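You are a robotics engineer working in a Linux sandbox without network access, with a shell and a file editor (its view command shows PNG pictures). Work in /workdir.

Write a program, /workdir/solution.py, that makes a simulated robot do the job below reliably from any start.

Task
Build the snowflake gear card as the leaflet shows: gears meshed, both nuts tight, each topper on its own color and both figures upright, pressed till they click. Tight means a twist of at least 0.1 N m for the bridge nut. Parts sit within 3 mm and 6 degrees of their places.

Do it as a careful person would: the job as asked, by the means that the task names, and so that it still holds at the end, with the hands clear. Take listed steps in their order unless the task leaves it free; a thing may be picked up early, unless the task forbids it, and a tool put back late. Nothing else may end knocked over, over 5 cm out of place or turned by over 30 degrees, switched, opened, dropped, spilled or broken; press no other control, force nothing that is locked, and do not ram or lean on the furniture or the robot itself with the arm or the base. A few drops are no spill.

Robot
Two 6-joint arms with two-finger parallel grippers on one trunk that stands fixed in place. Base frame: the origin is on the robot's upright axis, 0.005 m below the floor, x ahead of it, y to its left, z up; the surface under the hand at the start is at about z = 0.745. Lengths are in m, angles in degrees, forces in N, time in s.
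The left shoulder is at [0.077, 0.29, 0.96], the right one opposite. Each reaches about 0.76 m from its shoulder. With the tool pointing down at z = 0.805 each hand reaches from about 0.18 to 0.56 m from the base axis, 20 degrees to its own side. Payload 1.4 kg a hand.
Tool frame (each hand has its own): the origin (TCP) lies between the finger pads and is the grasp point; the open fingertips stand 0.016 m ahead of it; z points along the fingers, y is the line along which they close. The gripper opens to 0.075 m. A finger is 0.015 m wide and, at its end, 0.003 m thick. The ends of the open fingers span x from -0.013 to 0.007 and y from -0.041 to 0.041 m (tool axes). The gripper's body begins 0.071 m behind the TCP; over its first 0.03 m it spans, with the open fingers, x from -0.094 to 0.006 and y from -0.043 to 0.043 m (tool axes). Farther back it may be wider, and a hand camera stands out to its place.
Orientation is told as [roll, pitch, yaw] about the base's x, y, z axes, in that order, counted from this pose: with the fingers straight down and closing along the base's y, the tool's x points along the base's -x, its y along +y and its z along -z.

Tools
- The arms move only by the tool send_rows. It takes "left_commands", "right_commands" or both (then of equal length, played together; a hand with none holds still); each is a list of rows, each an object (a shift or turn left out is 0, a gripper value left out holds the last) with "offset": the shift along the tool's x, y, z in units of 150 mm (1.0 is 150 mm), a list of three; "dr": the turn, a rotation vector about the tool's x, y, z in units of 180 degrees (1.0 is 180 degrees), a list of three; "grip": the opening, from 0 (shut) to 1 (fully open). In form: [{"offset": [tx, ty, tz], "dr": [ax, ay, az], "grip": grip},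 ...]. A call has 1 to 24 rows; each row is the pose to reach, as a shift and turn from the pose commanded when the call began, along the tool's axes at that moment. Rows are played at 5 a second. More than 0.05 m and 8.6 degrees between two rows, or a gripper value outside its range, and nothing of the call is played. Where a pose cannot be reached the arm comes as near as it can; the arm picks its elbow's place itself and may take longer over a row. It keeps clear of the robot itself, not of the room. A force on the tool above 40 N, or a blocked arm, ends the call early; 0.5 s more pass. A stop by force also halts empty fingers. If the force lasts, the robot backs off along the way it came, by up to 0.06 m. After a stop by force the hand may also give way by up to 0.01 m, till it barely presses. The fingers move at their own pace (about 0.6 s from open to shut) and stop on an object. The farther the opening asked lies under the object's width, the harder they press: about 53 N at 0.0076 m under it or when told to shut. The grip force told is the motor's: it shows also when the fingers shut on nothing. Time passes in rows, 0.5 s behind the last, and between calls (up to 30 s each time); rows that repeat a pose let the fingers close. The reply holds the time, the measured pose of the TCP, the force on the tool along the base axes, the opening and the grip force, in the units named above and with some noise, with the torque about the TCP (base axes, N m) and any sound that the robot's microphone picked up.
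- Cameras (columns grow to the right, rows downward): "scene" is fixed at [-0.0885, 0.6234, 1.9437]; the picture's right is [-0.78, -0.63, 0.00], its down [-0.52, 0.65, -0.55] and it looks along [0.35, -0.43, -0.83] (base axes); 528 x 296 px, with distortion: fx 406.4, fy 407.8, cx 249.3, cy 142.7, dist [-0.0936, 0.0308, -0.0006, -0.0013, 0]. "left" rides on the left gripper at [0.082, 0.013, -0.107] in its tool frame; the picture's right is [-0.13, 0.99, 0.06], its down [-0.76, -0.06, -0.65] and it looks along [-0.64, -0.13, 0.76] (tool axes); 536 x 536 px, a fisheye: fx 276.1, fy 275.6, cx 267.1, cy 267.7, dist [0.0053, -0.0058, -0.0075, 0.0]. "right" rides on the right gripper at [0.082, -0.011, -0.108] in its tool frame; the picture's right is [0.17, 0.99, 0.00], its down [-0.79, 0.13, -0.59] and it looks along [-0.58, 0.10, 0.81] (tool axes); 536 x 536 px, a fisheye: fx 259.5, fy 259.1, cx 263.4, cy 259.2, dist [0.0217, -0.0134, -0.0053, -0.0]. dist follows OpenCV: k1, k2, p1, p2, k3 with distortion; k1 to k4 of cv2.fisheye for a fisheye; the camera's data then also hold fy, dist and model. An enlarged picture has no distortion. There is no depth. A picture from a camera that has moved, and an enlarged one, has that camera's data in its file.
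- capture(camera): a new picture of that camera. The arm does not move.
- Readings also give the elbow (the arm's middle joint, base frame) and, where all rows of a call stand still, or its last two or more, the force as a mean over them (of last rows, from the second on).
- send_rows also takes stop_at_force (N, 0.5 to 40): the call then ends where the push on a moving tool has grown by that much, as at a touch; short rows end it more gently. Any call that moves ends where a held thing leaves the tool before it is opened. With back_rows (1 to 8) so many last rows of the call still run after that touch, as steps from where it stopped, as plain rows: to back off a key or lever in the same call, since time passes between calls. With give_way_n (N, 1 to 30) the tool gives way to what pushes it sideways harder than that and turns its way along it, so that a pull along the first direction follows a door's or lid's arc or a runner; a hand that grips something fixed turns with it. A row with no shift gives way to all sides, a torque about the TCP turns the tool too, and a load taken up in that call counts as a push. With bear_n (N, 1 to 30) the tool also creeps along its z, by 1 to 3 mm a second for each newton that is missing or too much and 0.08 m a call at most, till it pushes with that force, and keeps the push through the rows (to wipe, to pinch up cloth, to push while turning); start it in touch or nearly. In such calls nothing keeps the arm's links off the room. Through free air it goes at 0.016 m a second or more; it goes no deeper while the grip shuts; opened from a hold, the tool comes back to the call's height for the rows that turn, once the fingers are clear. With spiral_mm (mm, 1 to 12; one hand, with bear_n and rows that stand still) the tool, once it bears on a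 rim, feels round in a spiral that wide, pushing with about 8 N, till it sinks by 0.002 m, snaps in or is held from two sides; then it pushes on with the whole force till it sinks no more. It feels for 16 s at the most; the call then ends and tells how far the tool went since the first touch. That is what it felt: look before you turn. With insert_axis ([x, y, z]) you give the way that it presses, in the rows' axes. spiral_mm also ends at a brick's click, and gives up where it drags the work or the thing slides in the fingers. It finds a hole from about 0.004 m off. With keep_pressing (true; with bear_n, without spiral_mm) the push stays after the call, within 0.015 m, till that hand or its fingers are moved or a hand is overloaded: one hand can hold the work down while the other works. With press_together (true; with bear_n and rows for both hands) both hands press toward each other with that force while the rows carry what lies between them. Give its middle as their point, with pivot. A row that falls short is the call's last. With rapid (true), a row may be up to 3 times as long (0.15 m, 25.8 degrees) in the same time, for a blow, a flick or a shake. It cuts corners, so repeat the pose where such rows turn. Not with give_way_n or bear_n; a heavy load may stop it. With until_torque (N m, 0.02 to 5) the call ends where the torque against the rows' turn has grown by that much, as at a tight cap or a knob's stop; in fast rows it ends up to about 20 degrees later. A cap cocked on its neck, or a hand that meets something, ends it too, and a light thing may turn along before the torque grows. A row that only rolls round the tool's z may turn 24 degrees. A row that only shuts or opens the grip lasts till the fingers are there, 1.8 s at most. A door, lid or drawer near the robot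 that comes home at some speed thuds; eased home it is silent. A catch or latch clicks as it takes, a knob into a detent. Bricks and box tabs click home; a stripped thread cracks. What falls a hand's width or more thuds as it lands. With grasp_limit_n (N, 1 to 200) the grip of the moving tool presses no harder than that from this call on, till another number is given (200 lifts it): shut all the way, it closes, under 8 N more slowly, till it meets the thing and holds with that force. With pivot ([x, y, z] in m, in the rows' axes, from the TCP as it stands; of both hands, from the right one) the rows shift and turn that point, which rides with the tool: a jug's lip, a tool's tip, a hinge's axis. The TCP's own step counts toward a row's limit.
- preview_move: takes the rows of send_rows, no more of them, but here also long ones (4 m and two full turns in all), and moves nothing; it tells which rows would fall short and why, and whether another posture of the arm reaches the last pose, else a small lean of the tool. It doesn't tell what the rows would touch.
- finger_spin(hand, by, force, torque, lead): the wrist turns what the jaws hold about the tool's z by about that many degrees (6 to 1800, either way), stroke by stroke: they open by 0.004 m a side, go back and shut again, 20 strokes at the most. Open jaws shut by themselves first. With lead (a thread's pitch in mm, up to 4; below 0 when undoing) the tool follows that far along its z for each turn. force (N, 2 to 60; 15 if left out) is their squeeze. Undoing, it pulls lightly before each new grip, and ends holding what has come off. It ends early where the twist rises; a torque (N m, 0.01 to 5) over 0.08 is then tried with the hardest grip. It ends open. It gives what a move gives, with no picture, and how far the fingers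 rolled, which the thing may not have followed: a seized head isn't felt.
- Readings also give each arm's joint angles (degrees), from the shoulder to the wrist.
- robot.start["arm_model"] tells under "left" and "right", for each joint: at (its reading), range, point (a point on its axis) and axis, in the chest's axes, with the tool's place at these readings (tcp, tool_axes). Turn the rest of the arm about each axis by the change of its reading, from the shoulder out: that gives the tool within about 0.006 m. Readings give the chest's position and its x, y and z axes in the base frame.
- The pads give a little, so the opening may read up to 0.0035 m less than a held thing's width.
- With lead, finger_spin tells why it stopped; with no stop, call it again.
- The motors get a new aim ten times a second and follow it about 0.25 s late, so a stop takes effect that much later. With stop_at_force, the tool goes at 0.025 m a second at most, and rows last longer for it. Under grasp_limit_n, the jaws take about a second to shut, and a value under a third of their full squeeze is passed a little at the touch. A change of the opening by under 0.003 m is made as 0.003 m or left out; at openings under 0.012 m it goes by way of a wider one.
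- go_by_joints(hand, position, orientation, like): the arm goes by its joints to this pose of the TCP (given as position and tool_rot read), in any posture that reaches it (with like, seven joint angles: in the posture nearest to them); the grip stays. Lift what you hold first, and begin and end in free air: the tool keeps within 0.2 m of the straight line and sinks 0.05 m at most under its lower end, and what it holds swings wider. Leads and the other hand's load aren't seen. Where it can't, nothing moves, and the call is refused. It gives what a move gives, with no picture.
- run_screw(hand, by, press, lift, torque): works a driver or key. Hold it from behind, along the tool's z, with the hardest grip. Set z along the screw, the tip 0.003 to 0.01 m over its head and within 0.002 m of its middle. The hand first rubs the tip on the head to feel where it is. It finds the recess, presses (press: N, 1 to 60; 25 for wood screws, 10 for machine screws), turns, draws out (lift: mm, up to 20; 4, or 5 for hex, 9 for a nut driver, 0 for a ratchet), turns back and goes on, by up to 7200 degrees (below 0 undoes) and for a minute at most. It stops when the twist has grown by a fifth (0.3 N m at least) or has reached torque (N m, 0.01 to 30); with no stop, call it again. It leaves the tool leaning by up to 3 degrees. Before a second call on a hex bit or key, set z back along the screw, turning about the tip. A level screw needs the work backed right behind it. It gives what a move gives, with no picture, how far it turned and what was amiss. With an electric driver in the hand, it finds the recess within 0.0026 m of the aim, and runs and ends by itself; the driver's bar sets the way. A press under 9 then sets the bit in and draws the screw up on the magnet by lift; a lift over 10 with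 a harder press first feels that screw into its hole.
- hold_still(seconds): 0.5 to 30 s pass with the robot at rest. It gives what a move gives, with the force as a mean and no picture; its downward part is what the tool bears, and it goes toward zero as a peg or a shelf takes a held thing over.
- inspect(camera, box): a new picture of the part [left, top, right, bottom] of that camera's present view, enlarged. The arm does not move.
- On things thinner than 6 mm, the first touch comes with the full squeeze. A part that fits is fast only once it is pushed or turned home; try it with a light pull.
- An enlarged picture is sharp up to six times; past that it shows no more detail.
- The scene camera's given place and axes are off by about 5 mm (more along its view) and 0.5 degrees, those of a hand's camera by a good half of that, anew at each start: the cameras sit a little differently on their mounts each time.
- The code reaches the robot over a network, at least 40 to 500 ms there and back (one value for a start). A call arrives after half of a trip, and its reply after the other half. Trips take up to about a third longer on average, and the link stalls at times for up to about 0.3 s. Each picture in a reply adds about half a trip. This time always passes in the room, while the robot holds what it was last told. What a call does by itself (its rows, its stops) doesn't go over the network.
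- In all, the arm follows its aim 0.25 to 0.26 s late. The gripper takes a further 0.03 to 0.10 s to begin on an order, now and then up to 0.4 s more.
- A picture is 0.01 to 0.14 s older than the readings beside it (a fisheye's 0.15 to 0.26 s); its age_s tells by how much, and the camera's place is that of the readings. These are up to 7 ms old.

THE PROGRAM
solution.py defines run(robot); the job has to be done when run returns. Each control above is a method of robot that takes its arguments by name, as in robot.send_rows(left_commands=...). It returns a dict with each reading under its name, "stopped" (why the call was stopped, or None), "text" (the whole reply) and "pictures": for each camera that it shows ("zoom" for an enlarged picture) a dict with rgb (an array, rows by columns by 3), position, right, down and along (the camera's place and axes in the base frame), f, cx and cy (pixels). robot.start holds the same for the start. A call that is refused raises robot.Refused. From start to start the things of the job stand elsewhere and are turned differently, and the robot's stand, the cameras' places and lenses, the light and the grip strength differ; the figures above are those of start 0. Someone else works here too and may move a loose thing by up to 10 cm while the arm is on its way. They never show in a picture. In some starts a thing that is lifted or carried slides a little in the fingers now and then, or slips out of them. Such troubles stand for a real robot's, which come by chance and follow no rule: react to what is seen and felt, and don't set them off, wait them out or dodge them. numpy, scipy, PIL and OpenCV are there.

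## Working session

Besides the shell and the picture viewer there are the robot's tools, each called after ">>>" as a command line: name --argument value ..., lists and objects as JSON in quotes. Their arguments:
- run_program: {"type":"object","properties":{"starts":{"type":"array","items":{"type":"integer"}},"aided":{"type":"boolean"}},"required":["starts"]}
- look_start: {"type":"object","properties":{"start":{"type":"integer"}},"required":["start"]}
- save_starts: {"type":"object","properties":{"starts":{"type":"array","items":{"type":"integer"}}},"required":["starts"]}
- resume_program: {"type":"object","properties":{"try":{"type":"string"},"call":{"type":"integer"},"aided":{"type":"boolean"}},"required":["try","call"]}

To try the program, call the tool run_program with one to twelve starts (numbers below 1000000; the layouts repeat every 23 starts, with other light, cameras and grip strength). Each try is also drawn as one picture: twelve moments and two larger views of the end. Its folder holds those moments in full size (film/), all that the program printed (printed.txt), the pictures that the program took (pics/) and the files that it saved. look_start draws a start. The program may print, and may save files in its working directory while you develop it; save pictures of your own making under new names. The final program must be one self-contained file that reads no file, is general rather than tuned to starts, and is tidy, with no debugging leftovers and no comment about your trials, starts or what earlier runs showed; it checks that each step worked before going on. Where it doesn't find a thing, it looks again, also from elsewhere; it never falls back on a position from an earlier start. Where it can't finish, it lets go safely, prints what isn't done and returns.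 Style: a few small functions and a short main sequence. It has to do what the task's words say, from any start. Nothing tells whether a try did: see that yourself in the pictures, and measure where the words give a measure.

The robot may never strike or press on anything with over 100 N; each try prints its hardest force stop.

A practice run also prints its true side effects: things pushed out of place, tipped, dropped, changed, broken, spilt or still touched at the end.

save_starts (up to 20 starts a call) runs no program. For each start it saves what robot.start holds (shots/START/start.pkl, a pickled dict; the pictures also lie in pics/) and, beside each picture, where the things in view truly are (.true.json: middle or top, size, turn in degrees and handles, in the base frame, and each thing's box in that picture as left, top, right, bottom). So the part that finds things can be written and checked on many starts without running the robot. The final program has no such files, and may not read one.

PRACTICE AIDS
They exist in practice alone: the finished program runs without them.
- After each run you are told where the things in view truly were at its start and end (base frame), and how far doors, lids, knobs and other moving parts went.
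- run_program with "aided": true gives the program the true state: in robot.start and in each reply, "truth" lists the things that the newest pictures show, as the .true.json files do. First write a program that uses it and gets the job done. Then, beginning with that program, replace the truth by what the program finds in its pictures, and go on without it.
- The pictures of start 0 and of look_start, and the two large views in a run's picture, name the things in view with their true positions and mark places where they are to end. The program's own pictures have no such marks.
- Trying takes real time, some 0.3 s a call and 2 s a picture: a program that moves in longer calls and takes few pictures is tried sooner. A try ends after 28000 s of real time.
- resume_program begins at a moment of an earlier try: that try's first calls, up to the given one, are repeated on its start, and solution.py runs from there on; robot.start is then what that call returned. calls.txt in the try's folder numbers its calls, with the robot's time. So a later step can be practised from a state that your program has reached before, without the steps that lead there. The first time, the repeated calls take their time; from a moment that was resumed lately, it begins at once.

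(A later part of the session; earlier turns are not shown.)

```bash
cd /workdir && cat src/b_vision.py src/c_kit.py
```

```text
# ---------------------------------------------------------------- pictures

PLATE_FRONT, PLATE_TOP = 150, 862
FINGER = np.array([(7, -.5, 15), (-3, -.5, 15), (7, 3, 15), (-3, 3, 15), (7, 23, -53), (7, 0, -70),
                   (-60, 0, -60), (-60, 12, -60)])


def camera_pose(picture):
    axes = np.array([picture["right"], picture["down"], picture["along"]]).T
    return frame(np.multiply(picture["position"], 1000), Rotation.from_matrix(axes).as_rotvec())


def past_plate(points, eye):
    """Which lines of sight pass in front of the robot's mounting plate."""
    share = np.clip((PLATE_TOP - points[..., 2]) / (eye[..., 2] - points[..., 2]), 0, 1)
    return points[..., 0] + (eye[..., 0] - points[..., 0]) * share > PLATE_FRONT + 2


class Shot:
    """A picture from a hand camera, with the arm's state when it was taken."""

    def __init__(self, picture, arm):
        self.arm, self.q, self.width = arm, arm.q, arm.width
        self.terms = arm.error_terms(arm.q, arm.slack)
        self.rgb = picture["rgb"]
        self.focal = np.array([picture["f"], picture.get("fy", picture["f"])])
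        self.centre = np.array([picture["cx"], picture["cy"]])
        self.bend = np.r_[picture["dist"][::-1], 1] if picture.get("model") == "fisheye" else None
        self.clear = None

    @property
    def pose(self):
        return self.arm.true_pose(self.q, self.terms) @ self.arm.mount

    def project(self, points):
        """Pixels of points given in the camera's frame."""
        if self.bend is None:
            return points[..., :2] / np.maximum(points[..., 2:], 1) * self.focal + self.centre
        off_axis = norm(points[..., :2], axis=-1, keepdims=True) + 1e-9
        angle = np.minimum(np.arctan2(off_axis, points[..., 2:]), 1.4)
        return points[..., :2] / off_axis * angle * np.polyval(self.bend, angle ** 2) * self.focal + self.centre

    def shows(self, points):
        """Which points (camera's frame) lie in the picture and not behind the robot's own parts."""
        if self.clear is None:
            self.clear = self.unhidden()
        pixels, camera = np.clip(self.project(points), 0, np.array(self.clear.shape[::-1]) - 1).round().astype(int), self.pose
        return (self.clear[pixels[..., 1], pixels[..., 0]] > 0) & past_plate(apply(camera, points), camera[:3, 3])

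    def unhidden(self):
        clear = np.zeros(self.rgb.shape[:2], np.uint8)
        clear[1:-1, 1:-1] = 1
        if self.bend is not None:
            rows, columns = np.indices(clear.shape)
            clear[np.hypot(columns - self.centre[0], rows - self.centre[1]) > 1.06 * self.focal[0]] = 0
        solids = [(FINGER + Y * self.width / 2) * (1, side, 1) for side in (1, -1)]
        for solid in solids + [list(itertools.product((7, -94), (55, -55), (-66, -160)))]:
            pixels = self.project(apply(inv(self.arm.mount), solid))
            cv2.fillConvexPoly(clear, cv2.convexHull(pixels.astype(np.int32)), 0)
        return cv2.erode(clear, np.ones((7, 7), np.uint8))

    def colours(self, pixels):
        return cv2.remap(self.rgb, pixels.astype(np.float32), None, cv2.INTER_CUBIC,
                         borderMode=cv2.BORDER_REPLICATE).astype(np.float32)

    def flattened(self, plane, xs, ys):
        """The picture laid onto a plane (a pose in the camera's frame), and where that is seen."""
        points = apply(plane, np.stack(np.meshgrid(xs, ys, 0), -1)[:, :, 0])
        return self.colours(self.project(points)), self.shows(points)


# ---------------------------------------------------------------- edge models
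# An edge sample is a row of: point, direction along the edge, and the way the colour changes across
# it from its left to its right as the camera sees it (zero where any change will do).

ANY, DARKER, LIGHTER = (0, 0, 0), (-.5, -1, -.25), (.5, 1, .25)


def polyline(corners, z=0, change=ANY, step=1.0, closed=True):
    corners = np.c_[corners.real, corners.imag] if np.iscomplexobj(corners) else np.array(corners, float)
    if corners.shape[1] == 2:
        corners = np.c_[corners, np.full(len(corners), z)]
    samples = []
    for a, b in list(zip(corners, np.roll(corners, -1, 0)))[:None if closed else -1]:
        count = max(1, round(norm(b - a) / step))
        samples += [np.r_[a + (b - a) * (n + .5) / count, (b - a) / norm(b - a), change] for n in range(count)]
    return np.array(samples)


def rectangle(x, y, *style):
    return polyline([(-x, -y), (x, -y), (x, y), (-x, y)], *style)


def circle(radius, z, change=ANY, centre=(0, 0), step=1.0):
    angles = np.linspace(0, 2 * np.pi, int(2 * np.pi * radius / step), endpoint=False)
    c, s, zero = np.cos(angles), np.sin(angles), 0 * angles
    return np.c_[centre[0] + radius * c, centre[1] + radius * s, zero + z, -s, c, zero, np.tile(change, (len(c), 1))]


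def flanks(post, eye):
    """The two upright outlines of a cylinder (x, y, radius, foot, top) seen from eye."""
    x, y, radius, foot, top = post
    toward = np.arctan2(eye[1] - y, eye[0] - x)
    spread = np.arccos(min(1, radius / np.hypot(eye[0] - x, eye[1] - y)))
    return np.array([(x + radius * np.cos(a), y + radius * np.sin(a), z, 0, 0, 1, *ANY)
                     for a in (toward - spread, toward + spread) for z in np.arange(foot + .5, top, .8)]).reshape(-1, 9)


def behind(points, posts, eye):
    """Which points the cylinders hide from eye."""
    hidden = np.zeros(len(points), bool)
    ray = eye - points
    for x, y, radius, foot, top in posts:
        low, high = ((level - points[:, 2]) / np.maximum(ray[:, 2], 1e-6) for level in (foot, top))
        offset = points[:, :2] - (x, y)
        nearest = np.clip(-(offset * ray[:, :2]).sum(1) / (ray[:, :2] ** 2).sum(1), np.maximum(low, 0), high)
        hidden |= (high > 1e-4) & (norm(offset + nearest[:, None] * ray[:, :2], axis=1) < radius - .05)
    return hidden


class Shape:
    """Edge samples, cylinders whose outlines count as edges too, and cylinders that only hide."""

    def __init__(self, edges, posts=(), covers=()):
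        self.edges, self.posts, self.covers = np.vstack(edges), list(posts), list(covers)

    def seen_from(self, eye):
        samples = np.vstack([self.edges] + [flanks(post, eye) for post in self.posts])
        return samples[~behind(samples[:, :3], self.posts + self.covers, eye)]


def find_edges(shot, pose, samples, reach):
    """Searches across each sample, up to reach pixels.

    Returns the edge's pixel, its normal, its strength, and how much it brightens along the normal (-1 to 1).
    """
    pixels = shot.project(apply(pose, samples[:, :3]))
    along = shot.project(apply(pose, samples[:, :3] + .01 * samples[:, 3:6])) - pixels
    normals = along[:, ::-1] * (-1, 1) / (norm(along, axis=1, keepdims=True) + 1e-12)
    steps = np.arange(-reach - 3, reach + 3.1, .5)
    profile = shot.colours(pixels[:, None] + steps[:, None] * normals[:, None])
    slope = ndimage.gaussian_filter1d(profile, 1.8, axis=1, order=1)
    change, rows = samples[:, None, 6:], np.arange(len(samples))
    response = np.where(change.any(2), (slope * change).sum(2), norm(slope, axis=2))
    peaks = np.maximum(response, 0) * (response == ndimage.maximum_filter1d(response, 3, axis=1))
    best = np.argmax((np.sqrt(peaks) * np.exp(-(steps / reach) ** 2 / 2))[:, 5:-5], 1) + 5
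    a, b, c = (response[rows, best + n] for n in (-1, 0, 1))
    found = steps[best] + np.clip((a - c) / (a - 2 * b + c - 1e-9), -1, 1) / 4
    before, after = (profile[rows, best + n].mean(1) + 10 for n in (-5, 5))
    edge = pixels + found[:, None] * normals
    a, b, c, d = (shot.colours((edge + i * normals + j * normals[:, ::-1] * (1, -1))[None])[0] for i in (-1, 1) for j in (-1, 1))
    aligned = norm(a - b + c - d, axis=1) < (.45 + .05 * reach) * norm(a + b - c - d, axis=1)
    return edge, normals, peaks[rows, best] * aligned, (after - before) / (after + before)


def fit(shot, shape, pose, unit, reaches, spread=(50, 50, 50, 1, 1, 1), own_hand=False):
    """Moves a shape's pose (in the camera's frame) onto the picture's edges.

    spread tells how far the pose given may be off along and about its own axes. Bright areas bleed into
    dark ones; by how much is fitted too. Returns the pose and the share of the edges in view that were met.
    """
    first, size, bleed = pose, np.diag([unit, unit, unit, 1]), 0
    prior, sharp = 1 / np.square([*spread, .5]), .5 if shot.bend is not None else 1.
    for reach in reaches:
        samples = shape.seen_from(inv(pose)[:3, 3] / unit)
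        samples = samples[shot.shows(apply(pose @ size, samples[:, :3])) | own_hand]
        if len(samples) < 20:
            return first, 0
        edge, normals, strength, rise = find_edges(shot, pose @ size, samples, reach)
        points = samples[:, :3] * unit

        def misses(shift=0):
            return ((shot.project(apply(pose, points + shift)) - edge) * normals).sum(1) - (bleed + .3) * rise

        pull = np.stack([misses(.01 * axis) - misses() for axis in (X, Y, Z)], 1) / .01
        jacobian = np.c_[pull, np.cross(points, pull), -rise]
        for width in (reach, reach / 2, max(reach / 4, sharp)):
            miss, moved = misses(), inv(first) @ pose
            weight = np.clip(strength / 4, 0, 1) / (1 + (miss / width) ** 2) ** 2 / (sharp + reach / 4) ** 2
            step = np.linalg.solve(jacobian.T * weight @ jacobian + np.diag(prior),
                                   -jacobian.T @ (weight * miss) - prior * np.r_[moved[:3, 3], rotvec(moved), bleed])
            pose, bleed = pose @ frame(step[:3], step[3:6]), bleed + step[6]
    return pose, np.mean((np.abs(misses()) < sharp) & (strength > 1))


def edge_field(shot, plane, unit, half):
    """The picture's edges on a plane, one cell a unit, as complex numbers of twice their angle."""
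    spots = (np.arange(-2 * half, 2 * half) - .5) / 2 * unit
    flat, seen = shot.flattened(inv(shot.pose) @ plane, spots, spots)
    flat = cv2.GaussianBlur(np.log(flat + 25), None, .8)
    slope = cv2.Sobel(flat, -1, 1, 0) + 1j * cv2.Sobel(flat, -1, 0, 1)
    energy = (abs(slope) ** 2).sum(2)
    field = -(slope ** 2).sum(2) / (energy + .02 + 6 * np.median(np.r_[energy[seen], 0])) * seen
    return field.reshape(2 * half, 2, 2 * half, 2).mean((1, 3)).astype(np.complex64)


def matches(field, edges, span):
    """How well edges on a plane match an edge field at each cell, and at which angle within the span."""
    spectrum, scores = fft.fft2(field), []
    angles = span * np.linspace(-.5, .5, int(span * norm(edges[:, :2], axis=1).mean() / 1.3) + 1, endpoint=False)
    for angle in angles:
        spots, along = ((edges[:, n] + 1j * edges[:, n + 1]) * np.exp(1j * angle) for n in (0, 3))
        pattern = np.zeros_like(field)
        np.add.at(pattern, (spots.imag.round().astype(int), spots.real.round().astype(int)), along ** 2 / len(edges))
        scores.append(fft.ifft2(spectrum * fft.fft2(pattern).conj()).real)
    return np.max(scores, 0), angles[np.argmax(scores, 0)]


# ---------------------------------------------------------------- the kit, in its own units

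COLOURS = ["red", "green", "yellow", "blue", "pink", "teal"]
TINTS = [.95 + .08j, -.45 - .38j, .2 - .8j, -.25 + .36j, .32 + .08j, -.6 - .03j]
TEETH = [11, 17, 12, 18, 13, 15]
PINS = [(-68.24, 26.42), (-42.59, 14), (-15.84, 26.42), (12.03, 14), (40.95, 26.42), (66.64, 14)]
STUDS = [(-98.5, 20.2), (98.5, 20.2)]
PEGS = [(-66, -31.05), (66, -31.05)]
NUT_SEAT, TOPPER_SEAT = 12.4, 15.4
HEADINGS = np.arange(0, 360, 15) * DEG
MUG_OUTLINE = [(9.7, 11.3), (8, 12.5), (5.1, 13.6), (.4, 14.5), (-2.5, 14.6), (-8, 14.2), (-10.6, 13.6), (-13.2, 12.4),
               (-15.4, 10.8), (-16, 9.7), (-16.4, 8.2), (-16.2, 2.8), (-14.4, -6), (-14, -10.7), (-13.5, -11.7),
               (-12, -13), (-9.7, -13.8), (-4.6, -14.6), (1.4, -14.4), (4.2, -14), (6.6, -13), (8.4, -11.5),
               (9.4, -9.8), (12, -8.4), (14.5, -6.2), (15.8, -3.9), (16.2, -2), (16.2, .4), (15.4, 2.6), (14.3, 4),
               (12, 5.4), (11.4, 6.2), (11, 9.4)]
MAN_OUTLINE = [(6.9, 16.9), (6.1, 16.8), (3.4, 15.5), (.4, 15.5), (-1.7, 16.8), (-3.1, 16.6), (-4, 14.4), (-6.2, 12.3),
               (-7.2, 10.3), (-7.6, 8.1), (-7.2, 4.4), (-8.1, 3.3), (-10.3, 2.5), (-11.5, 1), (-11.7, -1.1), (-11, -2.7),
               (-9.8, -3.7), (-7.5, -4.3), (-6.6, -6), (-8.5, -10.9), (-8, -14.3), (-6.7, -16.3), (-4.5, -17),
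               (-2.1, -16.4), (-.6, -15.1), (.9, -15.1), (2.3, -16.4), (4.7, -17), (6.7, -16.2), (8.2, -14.3),
               (8.6, -10.9), (6.6, -6.1), (7.6, -4.3), (9.5, -3.9), (11, -2.7), (11.7, -.9), (11.5, .9), (10.2, 2.6),
               (7.8, 3.5), (7, 4.6), (7.6, 7.5), (7.4, 9.2), (7.8, 10.5), (7.8, 16.1)]


class Kind(Shape):
    """A kind of part, described upright.

    mark: the middle of the edges that it is known by; period: the turn after which it looks the same;
    bars: the least match and share of edges that a find needs; solids: its body, as in `gap`;
    holds: where the fingertips take it (x, y, z, heading, width, what speaks against it);
    slide: the heights over its seat at which it meets its pin, and down to which it slides freely.
    """

    def __init__(self, name, edges, posts=(), *, mark=(0, 0, 0), period=2 * np.pi, bars=(), solids, holds=(), slide=(), count=1):
        super().__init__(edges, posts)
        self.name, self.mark, self.period, self.bars = name, np.array(mark), period, np.array(bars)
        self.solids, self.holds, self.slide, self.count = solids, np.array(holds), np.array(slide), count
        self.radius, self.height = norm(self.edges[:, :2], axis=1).max(), self.edges[:, 2].max()
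        around = self.edges - np.r_[mark, np.zeros(6)]
        self.pattern = around[(abs(around[:, 2]) < .5) & (norm(around[:, :2], axis=1) < 30)]


def all_round(z, width):
    return [(0, 0, z, heading, width, 0) for heading in HEADINGS]


def snow_line(u):
    return -10.5 + 3.15 * np.cos(u * 3 * np.pi / 220)


def card_kind():
    rim, u = rectangle(110, 52.57, 0, DARKER, 1.5), np.linspace(108, -108, 140)
    rim[rim[:, 1] > -10.5, 6:] = (.7, 0, -.7)
    posts = [(*at, radius, 0, top) for spots, radius, top in ((PINS, 1.93, 9.6), (STUDS, 2.3, 22.2), (PEGS, 2.65, 4)) for at in spots]
    return Kind("card", [rim, polyline(np.c_[u, snow_line(u)], 0, (-.7, -.7, 0), 2, False)],
                solids=[(0, 0, 0, -9, -2, 110, 52.57)] + posts)


def gear_kind(colour, teeth):
    flank = teeth + np.array([-2.45 + 1.53j, .15 + 1.29j, 2 + .56j])
    rim = np.outer(np.exp(2j * np.pi * np.arange(teeth) / teeth), np.r_[flank.conj(), flank[::-1]]).ravel()
    return Kind(colour + " gear", [polyline(rim, 4.75, step=.9), circle(2.72, 15.2, step=.4), circle(2.03, 19.1, step=.4)],
                [(0, 0, 4.65, 4.75, 14.2), (0, 0, 2.72, 15.2, 18.4)], mark=(0, 0, 4.75), period=2 * np.pi / teeth,
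                bars=(.22, .62), solids=[(0, 0, teeth + 2, 0, 4.75), (0, 0, 4.65, 0, 19.1)], holds=all_round(5.8, 9.3),
                slide=(9.6, 0))


def topper_kind():
    forks = [4.66 + np.array([1.3, 2.7]) * np.exp(.82j * side) for side in (1, -1)]
    strokes = [np.multiply(stroke, np.exp(1j * n * np.pi / 3))[::way]
               for stroke in [(1, 3.6), (6, 8.2)] + forks for n in range(6) for way in (1, -1)]
    flake = [polyline(ends - .41j * np.sign(np.diff(ends)), 8.9, DARKER, .9, False) for ends in strokes]
    return Kind("topper", flake + [circle(10.3, 8.73, step=.7), circle(10.45, 4.05, step=.7)], [(0, 0, 10.45, 4.05, 8.72)],
                mark=(0, 0, 8.9), period=np.pi / 3, bars=(.28, .53), solids=[(0, 0, 10.45, 0, 8.9)], holds=all_round(2.2, 20.9),
                slide=(3.7, .9), count=6)


def strip_kind():
    star = -84.05 + np.tile((6.18j, 2.68j), 5) * np.exp(1j * np.arange(10) * np.pi / 5)
    holes = [circle(5.5, 3.1, ANY, (u, v - 20.2)) for u, v in PINS] + [circle(2.88, 3.1, ANY, (u, 0), .6) for u, _ in STUDS]
    return Kind("strip", [rectangle(108.6, 16.26, 3.1, DARKER, 2), polyline(star, 3.1, LIGHTER, .4)] + holes,
                mark=(-84, 0, 3.1), bars=(.42, .8), solids=[(0, 0, 0, 0, 3.1, 108.6, 16.26)],
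                holds=[(u, 0, 0, heading, 32.5, (u / 20) ** 2) for u in range(-60, 61, 10) for heading in (0, np.pi)], slide=(12.9, 0))


def figure_kind(name, outline, solids, firm_headings):
    edges, holds = polyline(outline, 8.1, DARKER, .6), []
    for heading in HEADINGS:
        along, across, _ = apply(frame(turn=-Z * heading), edges[:, :3]).T
        low, high = across[abs(along) < 6].min(), across[abs(along) < 6].max()
        middle = apply(frame(turn=Z * heading), (0, (low + high) / 2, 2.6))
        holds.append((*middle, heading, high - low, 0 if round(heading / DEG) % 180 in firm_headings else 12))
    return Kind(name, [edges], mark=(0, 0, 8.1), bars=(.5, .72), solids=solids, holds=holds, slide=(4, .9))


GEARS = [gear_kind(*gear) for gear in zip(COLOURS, TEETH)]
CARD, TOPPER, STRIP = card_kind(), topper_kind(), strip_kind()
SPACER = Kind("spacer", [circle(6.2, 9.3, step=.4), circle(2.65, 9.3, LIGHTER, step=.25), circle(6.2, 0, step=.8)],
              [(0, 0, 6.2, 0, 9.29)], mark=(0, 0, 9.3), period=0, bars=(.45, .76), solids=[(0, 0, 6.2, 0, 9.3)],
              holds=all_round(2.2, 12.4), slide=(22.2, 0), count=2)
NUT = Kind("nut", [circle(8.74, 9.3, step=.4), circle(2.53, 9.3, LIGHTER, step=.2), circle(9.19, 2.5, step=.8)],
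           [(0, 0, 9.19, 2.5, 8.8)], mark=(0, 0, 9.3), period=0, bars=(.5, .62), solids=[(0, 0, 9.3, 0, 9.3)],
           holds=all_round(2.6, 18.6), slide=(9.8, 5.7), count=2)
MAN = figure_kind("gingerbread man", MAN_OUTLINE, [(0, 0, 3, 0, 8.1, 5.6, 14), (0, -.5, 3.5, 0, 8.1, 8.2, 0)], [90])
MUG = figure_kind("mug", MUG_OUTLINE, [(-2.6, 0, 6, 0, 8.1, 7.8, 8.6), (9.4, -1, 7, 0, 8.1)], [0, 90])
KINDS = [STRIP, *GEARS, MAN, MUG, TOPPER, NUT, SPACER]


# ---------------------------------------------------------------- finding things

def card_guess(shot, unit):
    """Where the card's blue sky over white snow best matches the picture (camera's frame)."""
    xs, ys, height = np.arange(250, 800, 3), np.arange(-350, 350, 3), 755
    flat, seen = shot.flattened(inv(shot.pose) @ frame(Z * height), xs, ys)
    red, green, blue = np.moveaxis(np.log(flat + 4), 2, 0)
    sky = np.clip((blue - red - .05) / .1, 0, 1) * seen
    snow = np.clip((green - 4.5) / .4, 0, 1) * (red - green < .12) * (1 - sky) * seen
    x, y = np.meshgrid(*[np.arange(-60, 61) * 3 / unit] * 2)
    matches = []
    for angle in np.arange(-120, -59, 3) * DEG:
        u, v = x * np.cos(angle) + y * np.sin(angle), y * np.cos(angle) - x * np.sin(angle)
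        inside, near = (abs(u) < 110) & (abs(v) < 52.57), (abs(u) < 125) & (abs(v) < 65)
        score = sum(cv2.filter2D(image, -1, np.float32(2 * (inside & area) - near), borderType=cv2.BORDER_CONSTANT)
                    for image, area in ((sky, v > snow_line(u)), (snow, v < snow_line(u))))
        _, best, _, (column, row) = cv2.minMaxLoc(score)
        matches.append((best, xs[column], ys[row], angle))
    _, x, y, angle = max(matches)
    return inv(shot.pose) @ frame((x, y, height), Z * angle)


def settle(shot, kind, pose, unit):
    """Fits a part that lies about there, level or leaning on something. Returns its pose and the share of edges met."""
    leans = [(0, 0, 0)] + [(size * np.cos(way), size * np.sin(way), 0) for size in (.25, .55) for way in np.arange(8) * np.pi / 4]
    camera, fits, spread = shot.pose, [], (9, 9, 2 + norm(kind.mark[:2]) / 4, .05, .05, .3)
    pixels = round(shot.focal[0] * unit / norm(camera[:3, 3] - pose[:3, 3]))
    for lean in leans:
        guess = inv(camera) @ pose @ frame(kind.mark * unit, lean) @ frame(-kind.mark * unit)
        seen, share = fit(shot, kind, guess, unit, (4 + 2 * pixels, 3 + pixels, 3 + pixels // 2, 3, 2, 2), spread)
        fits.append((camera @ seen, share * (tilt(inv(guess) @ seen) < .4)))
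        if not .3 < fits[0][1] < .9:
            break
    return max(fits, key=lambda found: found[1] - tilt(found[0]) / 4)


class Part:
    """A part as last seen. merit tells how sure the find is; tint is its colour as red + i blue, over green."""

    def __init__(self, kind, pose):
        self.kind, self.pose, self.merit, self.tint = kind, pose, 0, 0

    def off_colour(self, colour):
        ratio = np.log((self.tint + 1e-6) / TINTS[COLOURS.index(colour)])
        return np.hypot(ratio.real / 2, ratio.imag)

    @property
    def colour(self):
        return min(COLOURS, key=self.off_colour) if self.kind is TOPPER else None

    def gap(self, points, unit):
        local, crank = apply(inv(self.pose), points) / unit, [(0, 0, 8.5, 0, 17.4)] * (self.colour == "red")
        return np.min([gap(local, solid) for solid in self.kind.solids + crank], 0) * unit


def tint_of(shot, kind, pose, unit):
    radius = kind.solids[0][2] - (1.2 if kind is TOPPER else 5.5) if kind in GEARS + [TOPPER] else 4
    spots = np.vstack([kind.mark, circle(radius, kind.mark[2])[:, :3]])
    colours = np.log(shot.colours(shot.project(apply(inv(shot.pose) @ pose, spots * unit))[None])[0] + 10)
    red, green, blue = np.median(colours, 0) - (colours[0] if kind is TOPPER else 0)
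    return red - green + 1j * (blue - green)


def in_view(shot, kind, pose, unit):
    return shot.shows(apply(inv(shot.pose) @ pose, (kind.pattern[:, :3] + kind.mark) * unit)).mean()


def leads(shot, kinds, plane, radius, unit):
    """Places on a plane that look like one of the kinds, best first: (match over the kind's bar, kind, pose)."""
    half, found = 4 * round(radius / unit / 4), []
    field = edge_field(shot, plane, unit, half)
    for kind in kinds:
        score, angle = matches(field, kind.pattern, kind.period)
        for row, column in np.argwhere((score == ndimage.maximum_filter(score, 9)) & (score > .7 * kind.bars[0])):
            pose = plane @ frame(unit * np.array([column - half, row - half, 0]), Z * angle[row, column])
            found.append((score[row, column] / kind.bars[0], kind, pose @ frame(-kind.mark * unit)))
    return sorted(found, key=lambda lead: -lead[0])


def same_place(a, b, unit):
    return norm(apply(a.pose, a.kind.mark * unit)[:2] - apply(b.pose, b.kind.mark * unit)[:2]) < 10 * unit


def recognise(shot, hints, unit, patience=2):
    """The parts that bear out these leads; gives a kind up after so many false ones."""
    parts, failed = [], []
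    for match, kind, pose in hints:
        part = Part(kind, pose)
        taken = any(same_place(part, other, unit) for other in parts)
        if taken or failed.count(kind) == patience or in_view(shot, kind, pose, unit) < .8:
            continue
        part.pose, share = settle(shot, kind, pose, unit)
        part.merit, part.tint = share - kind.bars[1], tint_of(shot, kind, part.pose, unit)
        if part.merit > max(0, 1 - match) / 4 and (kind not in GEARS or part.off_colour(kind.name.split()[0]) < .8):
            parts.append(part)
        else:
            failed.append(kind)
    return parts


MAP = np.arange(-160, 160) * 2.5


def edge_map(shots, plane):
    fields = np.array([edge_field(shot, plane, MAP[1] - MAP[0], len(MAP) // 2) for shot in shots])
    return fields.sum(0) / np.maximum(1, (fields != 0).sum(0))


def find_board(field):
    """The board under the card and its two rests, as solids in the map's frame."""
    def side(profile, about):
        return MAP[np.argmax(ndimage.gaussian_filter1d(profile, 1) * np.exp(-((MAP - about) / 30) ** 4))]

    left, right = (side(-field.real[abs(MAP + 40) < 170].mean(0), about) for about in (-355, 355))
    front, back = (side(field.real.mean(1), about) for about in (-206, 127))
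    middle, half = np.array([left + right, front + back]) / 2, np.array([right - left, back - front]) / 2
    return [(*middle, 0, -20, 0, *half)] + [(*(middle + half * (x, -.69)), 1, -20, 9, 4.3, 35) for x in (-.3, .3)]


def find_leaflet(field):
    """The line on which the leaflet stands: its pose in the map's frame, and half its length."""
    found, rows, middle = [], abs(MAP - 175) < 35, len(MAP) // 2
    for angle in np.arange(-18, 18, .5):
        line = ndimage.rotate((field * np.exp(-2j * angle * DEG)).real, angle, reshape=False, order=1)[rows] - .35
        left, right = np.cumsum(line[:, middle::-1], 1)[:, :126], np.cumsum(line[:, middle:], 1)[:, :126]
        found += zip(left.max(1) + right.max(1) - MAP[rows] / 2, MAP[middle - left.argmax(1)],
                     MAP[middle + right.argmax(1)], MAP[rows], itertools.repeat(angle * DEG))
    _, left, right, away, angle = max(found)
    return frame(turn=Z * angle) @ frame(((left + right) / 2, away, 0)), (right - left) / 2
```

```bash
cd /workdir && cat src/d_calib.py src/e_bench.py src/f_plan.py
```

```text
# ---------------------------------------------------------------- calibration

FINGER_OUTLINE = [[(6.5, 21.2, -46.7), (6.5, 9.5, -18.7)], [(6.5, 6.6, -8.7), (6.5, 3, 11.3)],
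                  [(6.5, 2.2, 13.9), (6.5, 1, 13.9)], [(4.5, .1, 14.3), (-.5, .1, 14.3)],
                  [(-4.5, -.7, 11.3), (-29.5, -.65, -22.7)]]
MID_POSTURE = np.array([0, 18, 18, -36, 0, 0]) * DEG
USUAL_ERRORS = np.array([[0, -1, -.5, 0, 0, 0], [0, .9, 1.1, 1.2, 1.8, 0], [-.17, 0, 0, 0, -.07, -.05]]) * DEG
ERROR_SPREAD = np.array([[1, .7, .7, 3, 2, 2], [.1, .4, .5, .6, .6, .1], [.03, .03, .03, .05, .03, .03]]) * DEG


def find_fingers(arm, shots):
    """Corrects the camera's place on the hand by the open fingers, which stand still in all pictures."""
    blend = Shot(arm.robot.start["pictures"][arm.name], arm)
    blend.rgb = np.mean([shot.rgb for shot in shots], 0).astype(np.uint8)
    fingers = Shape([polyline((np.add(line, Y * arm.width / 2) * (1, side, 1))[::side], change=LIGHTER,
                              step=norm(np.subtract(*line)) / 14, closed=False)
                     for line in FINGER_OUTLINE for side in (1, -1)])
    fits = [fit(blend, fingers, frame(shift) @ inv(arm.told_mount), 1, (14, 10, 6, 4, 2, 2), (6, 6, 6, 1e-4, 1e-4, 1e-4), True)
            for shift in itertools.product((-4, 4), (-4, 0, 4), [0])]
    arm.mount = inv(max(fits, key=lambda found: found[1])[0])


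def set_errors(arm, mount, x):
    """Gives the arm the errors x, each counted in its usual spread."""
    arm.errors, arm.drift = USUAL_ERRORS + ERROR_SPREAD * x[:18].reshape(3, 6), np.zeros(3)
    arm.drift = (arm.chain(MID_POSTURE, False) - arm.true_pose(MID_POSTURE))[:3, 3] + 5 * x[18:21]
    arm.mount, arm.fade = frame(turn=x[21:24] * .3 * DEG) @ mount, 48 * np.exp(x[24] / 4)


def solve_errors(arms, views, unit):
    """Fits the arms' errors, the card's pose and its size to views (shot, card's pose in the camera's frame)."""
    mounts, first = [arm.mount for arm in arms], views[0][0].pose @ views[0][1]

    def card(x):
        return frame(first[:3, 3] + 5 * x[:3], Z * (yaw(first) + x[3] * DEG))

    @functools.lru_cache(4)
    def arm_misses(n, x):
        set_errors(arms[n], mounts[n], (x := np.array(x))[5:])
        gaps = inv(card(x)) @ [shot.pose @ frame(seen[:3, 3] * x[4] / 100) @ seen for shot, seen in views if shot.arm is arms[n]]
        return np.c_[gaps[:, :3, 3] / .6, Rotation.from_matrix(gaps[:, :3, :3]).as_rotvec() / (.15 * DEG)]

    def misses(x):
        return np.vstack([arm_misses(n, (*x[:5], *own)) for n, own in enumerate(x[5:].reshape(2, -1))])

    x = np.zeros(55)
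    for loss, scale in (("soft_l1", 20), ("cauchy", 3)):
        x = optimize.least_squares(lambda x: np.r_[misses(x).ravel(), x[5:]], x, loss=loss, f_scale=scale,
                                   max_nfev=15, ftol=.003, x_scale=10).x
    arm_misses.cache_clear()
    return card(x), unit * (1 + x[4] / 100), norm(misses(x)[:, :3], axis=1) * .6


# ---------------------------------------------------------------- the work place

def hand_points(arm, opening):
    """Points on the fingers, the gripper's body and the camera, in the tool's frame."""
    points = []
    for z in (15, 11, 6, 0, -8, -18, -30, -45, -60):
        back, thick = np.interp(z, (-60, 15), (-60, -3)), np.interp(z, (-70, -47, -19, 11), (25, 21, 9.5, 3))
        points += [(x, side * (opening / 2 + y), z) for x in np.linspace(back, 7, 4) for y in (0, thick) for side in (1, -1)]
    for z, half in ((-71, 43), (-130, 48)):
        points += itertools.product((6, -44, -94), (-half, 0, half), [z])
    points += itertools.product((-10, -80), (-35, 35), (-180, -240))
    ball = np.array([way for way in itertools.product((-1, 0, 1), repeat=3) if any(way)])
    return np.vstack([points, apply(arm.mount, -12 * Z) + 25 * ball / norm(ball, axis=1, keepdims=True)])


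def gap(points, solid):
    """How far points lie outside an upright cylinder (x, y, radius, foot, top), stretched by a half length and width."""
    x, y, radius, foot, top, *stretch = solid
    flat = abs(points[..., :2] - (x, y)) - (stretch or 0)
    side = norm(np.maximum(flat, 0), axis=-1) + np.minimum(flat.max(-1), 0) - radius
    return np.maximum(side, np.maximum(foot - points[..., 2], points[..., 2] - top))


def body_gap(arm, poses):
    """How far a hand stays from the robot's mounting plate and shoulders."""
    balls = apply_each(poses, np.array([(-11, 18, -53), (-11, -18, -53), (-73, 38, -72), (-73, -38, -72), apply(arm.mount, -20 * Z)]))
    solids = [(0, 0, 0, 800, PLATE_TOP, PLATE_FRONT, 520), (60, 300, 62, 800, 1000), (60, -300, 62, 800, 1000)]
    return np.min([gap(balls, solid) - (62, 62, 42, 42, 28) for solid in solids], (0, -1))


def parking_pose(arm):
    return hand_pose((300, 420 * arm.side, 960), 25 * DEG * arm.side, 0)


def overview_pose(arm, step=0):
    return hand_pose((400 + 10 * step, (60 - 10 * step) * arm.side, 930), -25 * DEG * arm.side, 20 * DEG)


class Bench:
    """The arms, the card and the parts, as far as they are known."""

    def __init__(self, robot):
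        self.robot, self.arms, self.working = robot, [Arm(robot, "left"), Arm(robot, "right")], None
        self.card, self.unit = None, 1.3
        self.board, self.leaflet, self.mishaps = None, None, 0
        self.loose, self.built, self.load = [], {}, None      # built: each fitted part's pose on the card
        self.arms[0].partner, self.arms[1].partner = self.arms[::-1]

    def from_leaflet(self, points):
        """How far points lie beside the leaflet, and how far in front of it."""
        foot, half = self.leaflet or (self.card @ frame(Y * 150), 285)
        local = apply(inv(foot @ frame(Y * -8, X * -15 * DEG)), points)
        return abs(local[..., 0]) - half, -local[..., 1]

    def elbow_room(self, arm, poses, opening=75):
        """How far the hand keeps off the leaflet and the robot's body at each pose."""
        leaflet = np.maximum(*self.from_leaflet(apply_each(poses, hand_points(arm, opening)))).min(-1)
        return np.minimum(leaflet + 5, body_gap(arm, poses))

    def clearance(self, points, but=None):
        """How far each set of points stays from all things but one. It may brush the board."""
        plane, solids = self.board
        low = points[..., 2] < plane[2, 3] + 65
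        near, gaps = points[low], np.full(low.shape, 20.)
        found = [gap(apply(inv(plane), near) + 3.5 * Z, solid) for solid in solids] + [near[:, 2] - plane[2, 3] + 9.5]
        for part in [Part(CARD, self.card), *self.loose, *self.built]:
            if part is not but:
                close = abs(near[:, :2] - part.pose[:2, 3]).max(1) < (170 if part.kind in (CARD, STRIP) else 45)
                found[0][close] = np.minimum(found[0][close], part.gap(near[close], self.unit))
        gaps[low] = np.min(found, 0)
        return gaps.min(-1)

    def park(self, arm):
        self.swing(arm, parking_pose(arm))

    def swing(self, arm, pose, load=np.zeros((0, 3)), **options):
        """Moves the hand, and the points of its load, over all things and round the leaflet and the robot's body."""
        body = np.vstack([hand_points(arm, max(arm.width, options.get("opening", 0))), load])

        def dodge(step):
            step = raised(step, max(0, self.card[2, 3] + self.headroom() - apply(step, body)[:, 2].min()))
            beside, in_front = self.from_leaflet(apply(step, body))
            back = np.max((10 - in_front)[beside < 25], initial=0)
            forth = max(0, 15 - body_gap(arm, step), *(170 - apply(step, load)[:, 0]))
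            return frame(X * forth - self.card[:3, 1] * back) @ step

        arm.swing(pose, dodge if self.card is not None else np.array, **options)

    def headroom(self):
        return 12 + self.unit * (33 if any(part.kind is TOPPER for part in self.built) else 23)

    def travel(self, arm, pose, **options):
        if self.working not in (None, arm):
            self.park(self.working)
        self.working = arm
        self.swing(arm, pose, **options)

    def nearest_arm(self, point):
        return min(self.arms, key=lambda arm: norm(arm.shoulder - point))

    def overlook(self, arm, point, distance, turn=0, lean=0, ahead=8 * DEG):
        """Points the camera at a point, from as near the given lean and turn (from the arm's direction) as it can."""
        toward = np.arctan2(*(point - arm.shoulder)[1::-1])
        sight = frame(-arm.mount[:3, 3] * (1, 0, 1) - distance * np.array([-np.sin(ahead), 0, np.cos(ahead)]))
        changes = sorted(itertools.product(range(-90, 91, 10), range(-50, 60, 5)), key=lambda c: np.hypot(c[0] / 2, c[1]))
        poses = np.array([hand_pose(point, toward + turn + a * DEG, lean + b * DEG) for a, b in changes]) @ sight
        poses = poses[(arm.margin(poses) > 3 * DEG) & (self.elbow_room(arm, poses) > 10)
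                      & (apply_each(poses, hand_points(arm, 75))[..., 2].min(-1) > self.card[2, 3] + 50)]
        if not len(poses):
            raise Trouble("no place to look from")
        self.travel(arm, poses[past_plate(point - 20 * X, (poses @ arm.mount)[:, :3, 3]).argmax()], opening=75)

    def see_card(self, arm):
        """Takes the card's pose anew from where the arm stands. Tells whether it was seen."""
        shot = arm.look()
        for reaches, known in (((6,), True), ((24, 16, 12, 8), True), ((24, 16, 12, 8), False)):
            guess = inv(shot.pose) @ self.card if known else card_guess(shot, self.unit)
            seen, share = fit(shot, CARD, guess, self.unit, reaches + (4, 2, 2), (9, 9, 3, .02, .02, .1))
            LOG("  card %.2f" % share, (inv(self.card) @ shot.pose @ seen)[:3, 3], "tilt %.1f" % (tilt(shot.pose @ seen) / DEG))
            if share > .65:
                self.card = shot.pose @ seen
                for part, place in self.built.items():
                    part.pose = self.card @ place
                return True
        return False

    def find_card(self, arm):
        if not self.see_card(arm):
            raise Trouble("the card is not to be seen")

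    def add(self, part, place):
        self.loose.remove(part)
        self.built[part], part.pose = place, self.card @ place

    def wanted(self):
        return [kind for kind in KINDS if sum(part.kind is kind for part in self.built) < kind.count]

    def spot(self, shot, point, radius):
        """The loose parts that a picture shows around a point."""
        hints = [(match, kind, pose) for match, kind, pose in leads(shot, self.wanted(), frame(point), radius, self.unit)
                 if max(self.from_leaflet(pose[:3, 3])) > 0
                 and not any(part.kind is kind and same_place(part, Part(kind, pose), self.unit) for part in self.built)]
        return recognise(shot, hints, self.unit)

    def learn(self, parts):
        """Notes parts; of several in one place the first counts."""
        known = []
        for part in parts + self.loose:
            if not any(same_place(part, other, self.unit) for other in known):
                known.append(part)
        self.loose = known


def survey(bench, turn=0):
    """Looks the table over, piece by piece."""
    views = []
    for arm in bench.arms:
        for n, u in enumerate((70, 210, 350)):
            for v in (-190, -55, 80, 210)[::(-1) ** n]:
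                point = apply(bench.card, (-u * arm.side, v, 2))
                with contextlib.suppress(Trouble):
                    bench.overlook(arm, point, 300, turn)
                    views.append((arm.zoom(point, 105), point))
    if bench.board is None:
        plane = raised(bench.card, -4.65 * bench.unit)
        field = edge_map([shot for shot, _ in views], plane)
        foot, half = find_leaflet(field)
        bench.board, bench.leaflet = (plane, find_board(field)), (plane @ foot, half)
    bench.learn(sorted((part for view in views for part in bench.spot(*view, 135)), key=lambda part: -part.merit))
    LOG("SURVEY", [(p.kind.name, p.colour) for p in bench.loose if p.merit < .1], {k.name: n for k in bench.wanted() if (n := sum(p.kind is k for p in [*bench.loose, *bench.built]) - k.count)}, [p.colour for p in bench.loose if p.colour])


def calibrate(bench):
    """Finds the card, and from many views of it its size and how each arm truly moves."""
    for arm in bench.arms:
        arm.resync(arm.solve(parking_pose(arm)))
    views = []
    for arm in bench.arms:
        shots = []
        for n, (u, distance, turn, lean, ahead) in enumerate(CARD_VIEWS):
            if bench.card is None:
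                bench.travel(arm, overview_pose(arm, n))
            else:
                point = apply(bench.card, X * u * arm.side)
                bench.overlook(arm, point, distance, turn * DEG * arm.side, lean * DEG, ahead * DEG)
            shots.append(shot := arm.look())
            guesses = [card_guess(shot, bench.unit)] + ([] if bench.card is None else [inv(shot.pose) @ bench.card])
            seen, share = max((fit(shot, CARD, guess, bench.unit, (24, 16, 12, 8, 4, 2, 2))
                               for guess in guesses), key=lambda found: found[1])
            if share > .6 and tilt(shot.pose @ seen) < 12 * DEG:
                views.append((shot, seen))
                bench.card = frame((shot.pose @ seen)[:3, 3], Z * yaw(shot.pose @ seen))
        find_fingers(arm, shots)
    if len(views) < len(CARD_VIEWS):
        raise Trouble("the card is not to be seen")
    bench.card, bench.unit, misses = solve_errors(bench.arms, views, bench.unit)
    LOG("CALIBRATED", bench.unit, bench.card[:3, 3], len(views), np.sort(misses)[[len(misses) // 2, -3, -1]])
    if np.percentile(misses, 80) > 4:
        raise Trouble("the views of the card disagree")


CARD_VIEWS = [(0, 300, 0, 20, 10), (0, 280, 0, 0, 5), (-60, 260, 50, 0, 10), (-60, 240, -50, 0, 10), (-90, 220, 0, 0, 20),
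              (-60, 200, 30, 25, 22), (-20, 200, 0, 30, 20), (20, 210, -20, 35, 18), (-40, 210, -50, 30, 15),
              (-60, 240, -80, 15, 10), (-80, 240, 80, 10, 10), (30, 240, 20, 20, 15)]



# ---------------------------------------------------------------- choosing grips

LEANS = np.arange(-45, 46, 5) * DEG
LEAN_COSTS = ((LEANS / DEG - 10) / 15) ** 2
PLAY = 3.5       # mm between each open finger and the part
TIGHT_SPOT = 50  # the cost of a pose in which the hand may graze something


@functools.lru_cache(None)
def grips(kind, unit):
    """Poses of the hand in a part's frame, by hold and by lean and depth; and what speaks against each."""
    poses, costs = [], []
    for (x, y, z, heading, _, cost), (lean, lean_cost), rise in itertools.product(kind.holds, zip(LEANS, LEAN_COSTS), (0, 2.5)):
        contact = min(2 + lean / DEG / 8, 7)
        corner = max((edge - contact) * np.sin(lean) for edge in (-3, 7))
        poses.append(hand_pose((x * unit, y * unit, z * unit + corner + rise), heading, lean) @ frame((-contact, 0, -15)))
        costs.append(cost + lean_cost + (np.inf if kind is STRIP and rise else .6 * rise))
    return np.reshape(poses, (len(kind.holds), -1, 4, 4)), np.reshape(costs, (len(kind.holds), -1))


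def awkwardness(bench, arm, poses, part=None):
    """What speaks against each pose of a hand that is around a part, or shut; infinite where it is impossible."""
    opening = part.kind.holds[:, 4].max() * bench.unit + 2 * PLAY if part else 0
    margin = np.minimum(arm.margin(poses), arm.margin(raised(poses, 40)))
    cost, usable = np.full(margin.shape, np.inf), margin > DEG
    poses = poses[usable]
    q, air = np.nan_to_num(arm.joints(poses)), bench.elbow_room(arm, poses, opening)
    room = bench.clearance(apply_each(poses, hand_points(arm, opening)), part)
    in_sight = past_plate(poses[:, :3, 3] - 12 * X, raised(poses @ arm.mount, 30)[:, :3, 3])
    cost[usable] = np.where((air > .5) & (room > -3) & in_sight,
                            (6 * DEG / margin[usable]) ** 2 + ((q[:, [0, 4, 5]] / DEG / (80, 45, 150)) ** 2).sum(1)
                            + 20 / air + 6 * np.clip(1 - room / 5.5, 0, 2) ** 2 + TIGHT_SPOT * (room < -1), np.inf)
    return cost


def grip_costs(bench, part, pose):
    """The awkwardness of each arm's grips on a part at a pose."""
    return np.array([awkwardness(bench, arm, pose @ grips(part.kind, bench.unit)[0], part) for arm in bench.arms])


def carry_costs(bench, part, taking, setting):
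    """What speaks against carrying a part by each grip. A round part may be set down turned any way."""
    if part.kind in GEARS:
        setting = np.max([np.roll(setting, n, 1) for n in (-1, 0, 1)], 0)
    if part.kind.period < np.pi:
        setting = setting.min(1, keepdims=True)
    return grips(part.kind, bench.unit)[1] + taking + setting


def best_grip(bench, part, goal):
    """The best way to carry a part to a goal: cost, arm, the hand's pose in the part's frame, the part's width there."""
    costs = carry_costs(bench, part, grip_costs(bench, part, part.pose), grip_costs(bench, part, goal))
    change = 4 * bench.mishaps * np.random.default_rng(bench.mishaps).random((*costs.shape[:2], 1))
    side, hold, lean = np.unravel_index((costs + change).argmin(), costs.shape)
    return costs.min(), bench.arms[side], grips(part.kind, bench.unit)[0][hold, lean], part.kind.holds[hold, 4] * bench.unit


def free_places(bench, part):
    """Poses on the board at which there is room for a part."""
    plane, (board, *_) = bench.board
    grid = np.array(list(itertools.product(range(-160, 161, 8), range(-40, 41, 8), [1])))
    footprint = grid[Part(part.kind, frame()).gap(grid, bench.unit) < 10]
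    places = np.array([frame((u, v, 0), Z * turn) for u in range(-330, 331, 30) for v in range(-190, 111, 30)
                       for turn in (HEADINGS[::2] if part.kind.period > np.pi else [0])])
    places = plane @ places[gap(apply_each(places, footprint) - 10 * Z, board).max(-1) < 0]
    return np.random.default_rng(len(bench.loose)).permutation(places[bench.clearance(apply_each(places, footprint), part) > 3])


def best_stop(bench, part, goal=None):
    """The best place to put a part down, out of the way or on its way to a goal: cost, pose."""
    taking, stops = grip_costs(bench, part, part.pose), [(np.inf, None)]
    setting = grip_costs(bench, part, goal) if goal is not None else np.zeros_like(taking)
    ideal = carry_costs(bench, part, taking, np.zeros_like(taking)).min() + carry_costs(bench, part, 0, setting).min()
    for place in free_places(bench, part)[:120]:
        if stops[-1][0] <= ideal + 2 + len(stops) / 20:
            break
        there = grip_costs(bench, part, place)
        way_left = 50 + (0 if goal is None else norm((goal - place)[:3] * (10, 10, 0, .1)))
        onward = min(carry_costs(bench, part, there, setting).min(), way_left)
        stops.append((carry_costs(bench, part, taking, there).min() + onward, place))
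    return min(stops, key=lambda stop: stop[0])


def neighbours(bench, part, rises):
    """The other loose parts, nearest first, by their gap to this one when it is raised: (gap, part)."""
    points = apply(part.pose, part.kind.edges[:, :3] * bench.unit)[:, None] + np.outer(rises, Z)
    return sorted(((other.gap(points, bench.unit).min(), other) for other in bench.loose if other is not part), key=lambda found: found[0])


def widest_stroke(bench, arm, nut):
    """A grip on a nut from which it can be turned clockwise a long way, and how far that is."""
    poses, ways = grips(NUT, bench.unit)[0][:, ::2], []
    costs = awkwardness(bench, arm, nut.pose @ poses, nut) + LEAN_COSTS
    for steps in range(3, 13):
        worst = np.max([np.roll(costs, n, 0) for n in range(steps + 1)], 0)
        ways.append((worst.min() + 60 / steps, poses.reshape(-1, 4, 4)[worst.argmin()], steps * HEADINGS[1]))
    cost, grip, span = min(ways, key=lambda way: way[0])
    LOG("STROKE PLAN %.1f" % cost, "lean %.0f span %.0f" % (np.arcsin(-grip[2, 0]) / DEG, span / DEG))
    if cost == np.inf:
        raise Trouble("the nut is out of reach")
    return grip, span


def holding_pose(bench, arm, swept):
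    """Where on the card shut fingertips can hold it down, away from the points that the other hand sweeps."""
    poses = np.array([hand_pose(np.array([-arm.side * u, -38, 0]) * bench.unit, heading, lean) @ frame((-6, 0, -15))
                      for u in (45, 90) for heading in HEADINGS for lean in LEANS])
    room = KDTree(swept).query(apply_each(bench.card @ poses, hand_points(arm, 0)))[0].min(-1)
    costs = awkwardness(bench, arm, bench.card @ poses) + np.resize(LEAN_COSTS, len(poses)) + (60 / room) ** 4 + abs(poses[:, 0, 3]) / 30
    LOG("HOLD PLAN %.1f" % costs.min(), poses[costs.argmin()][:3, 3], "room %.0f" % room[costs.argmin()])
    if costs.min() == np.inf:
        raise Trouble("the card cannot be held")
    return poses[costs.argmin()]
```

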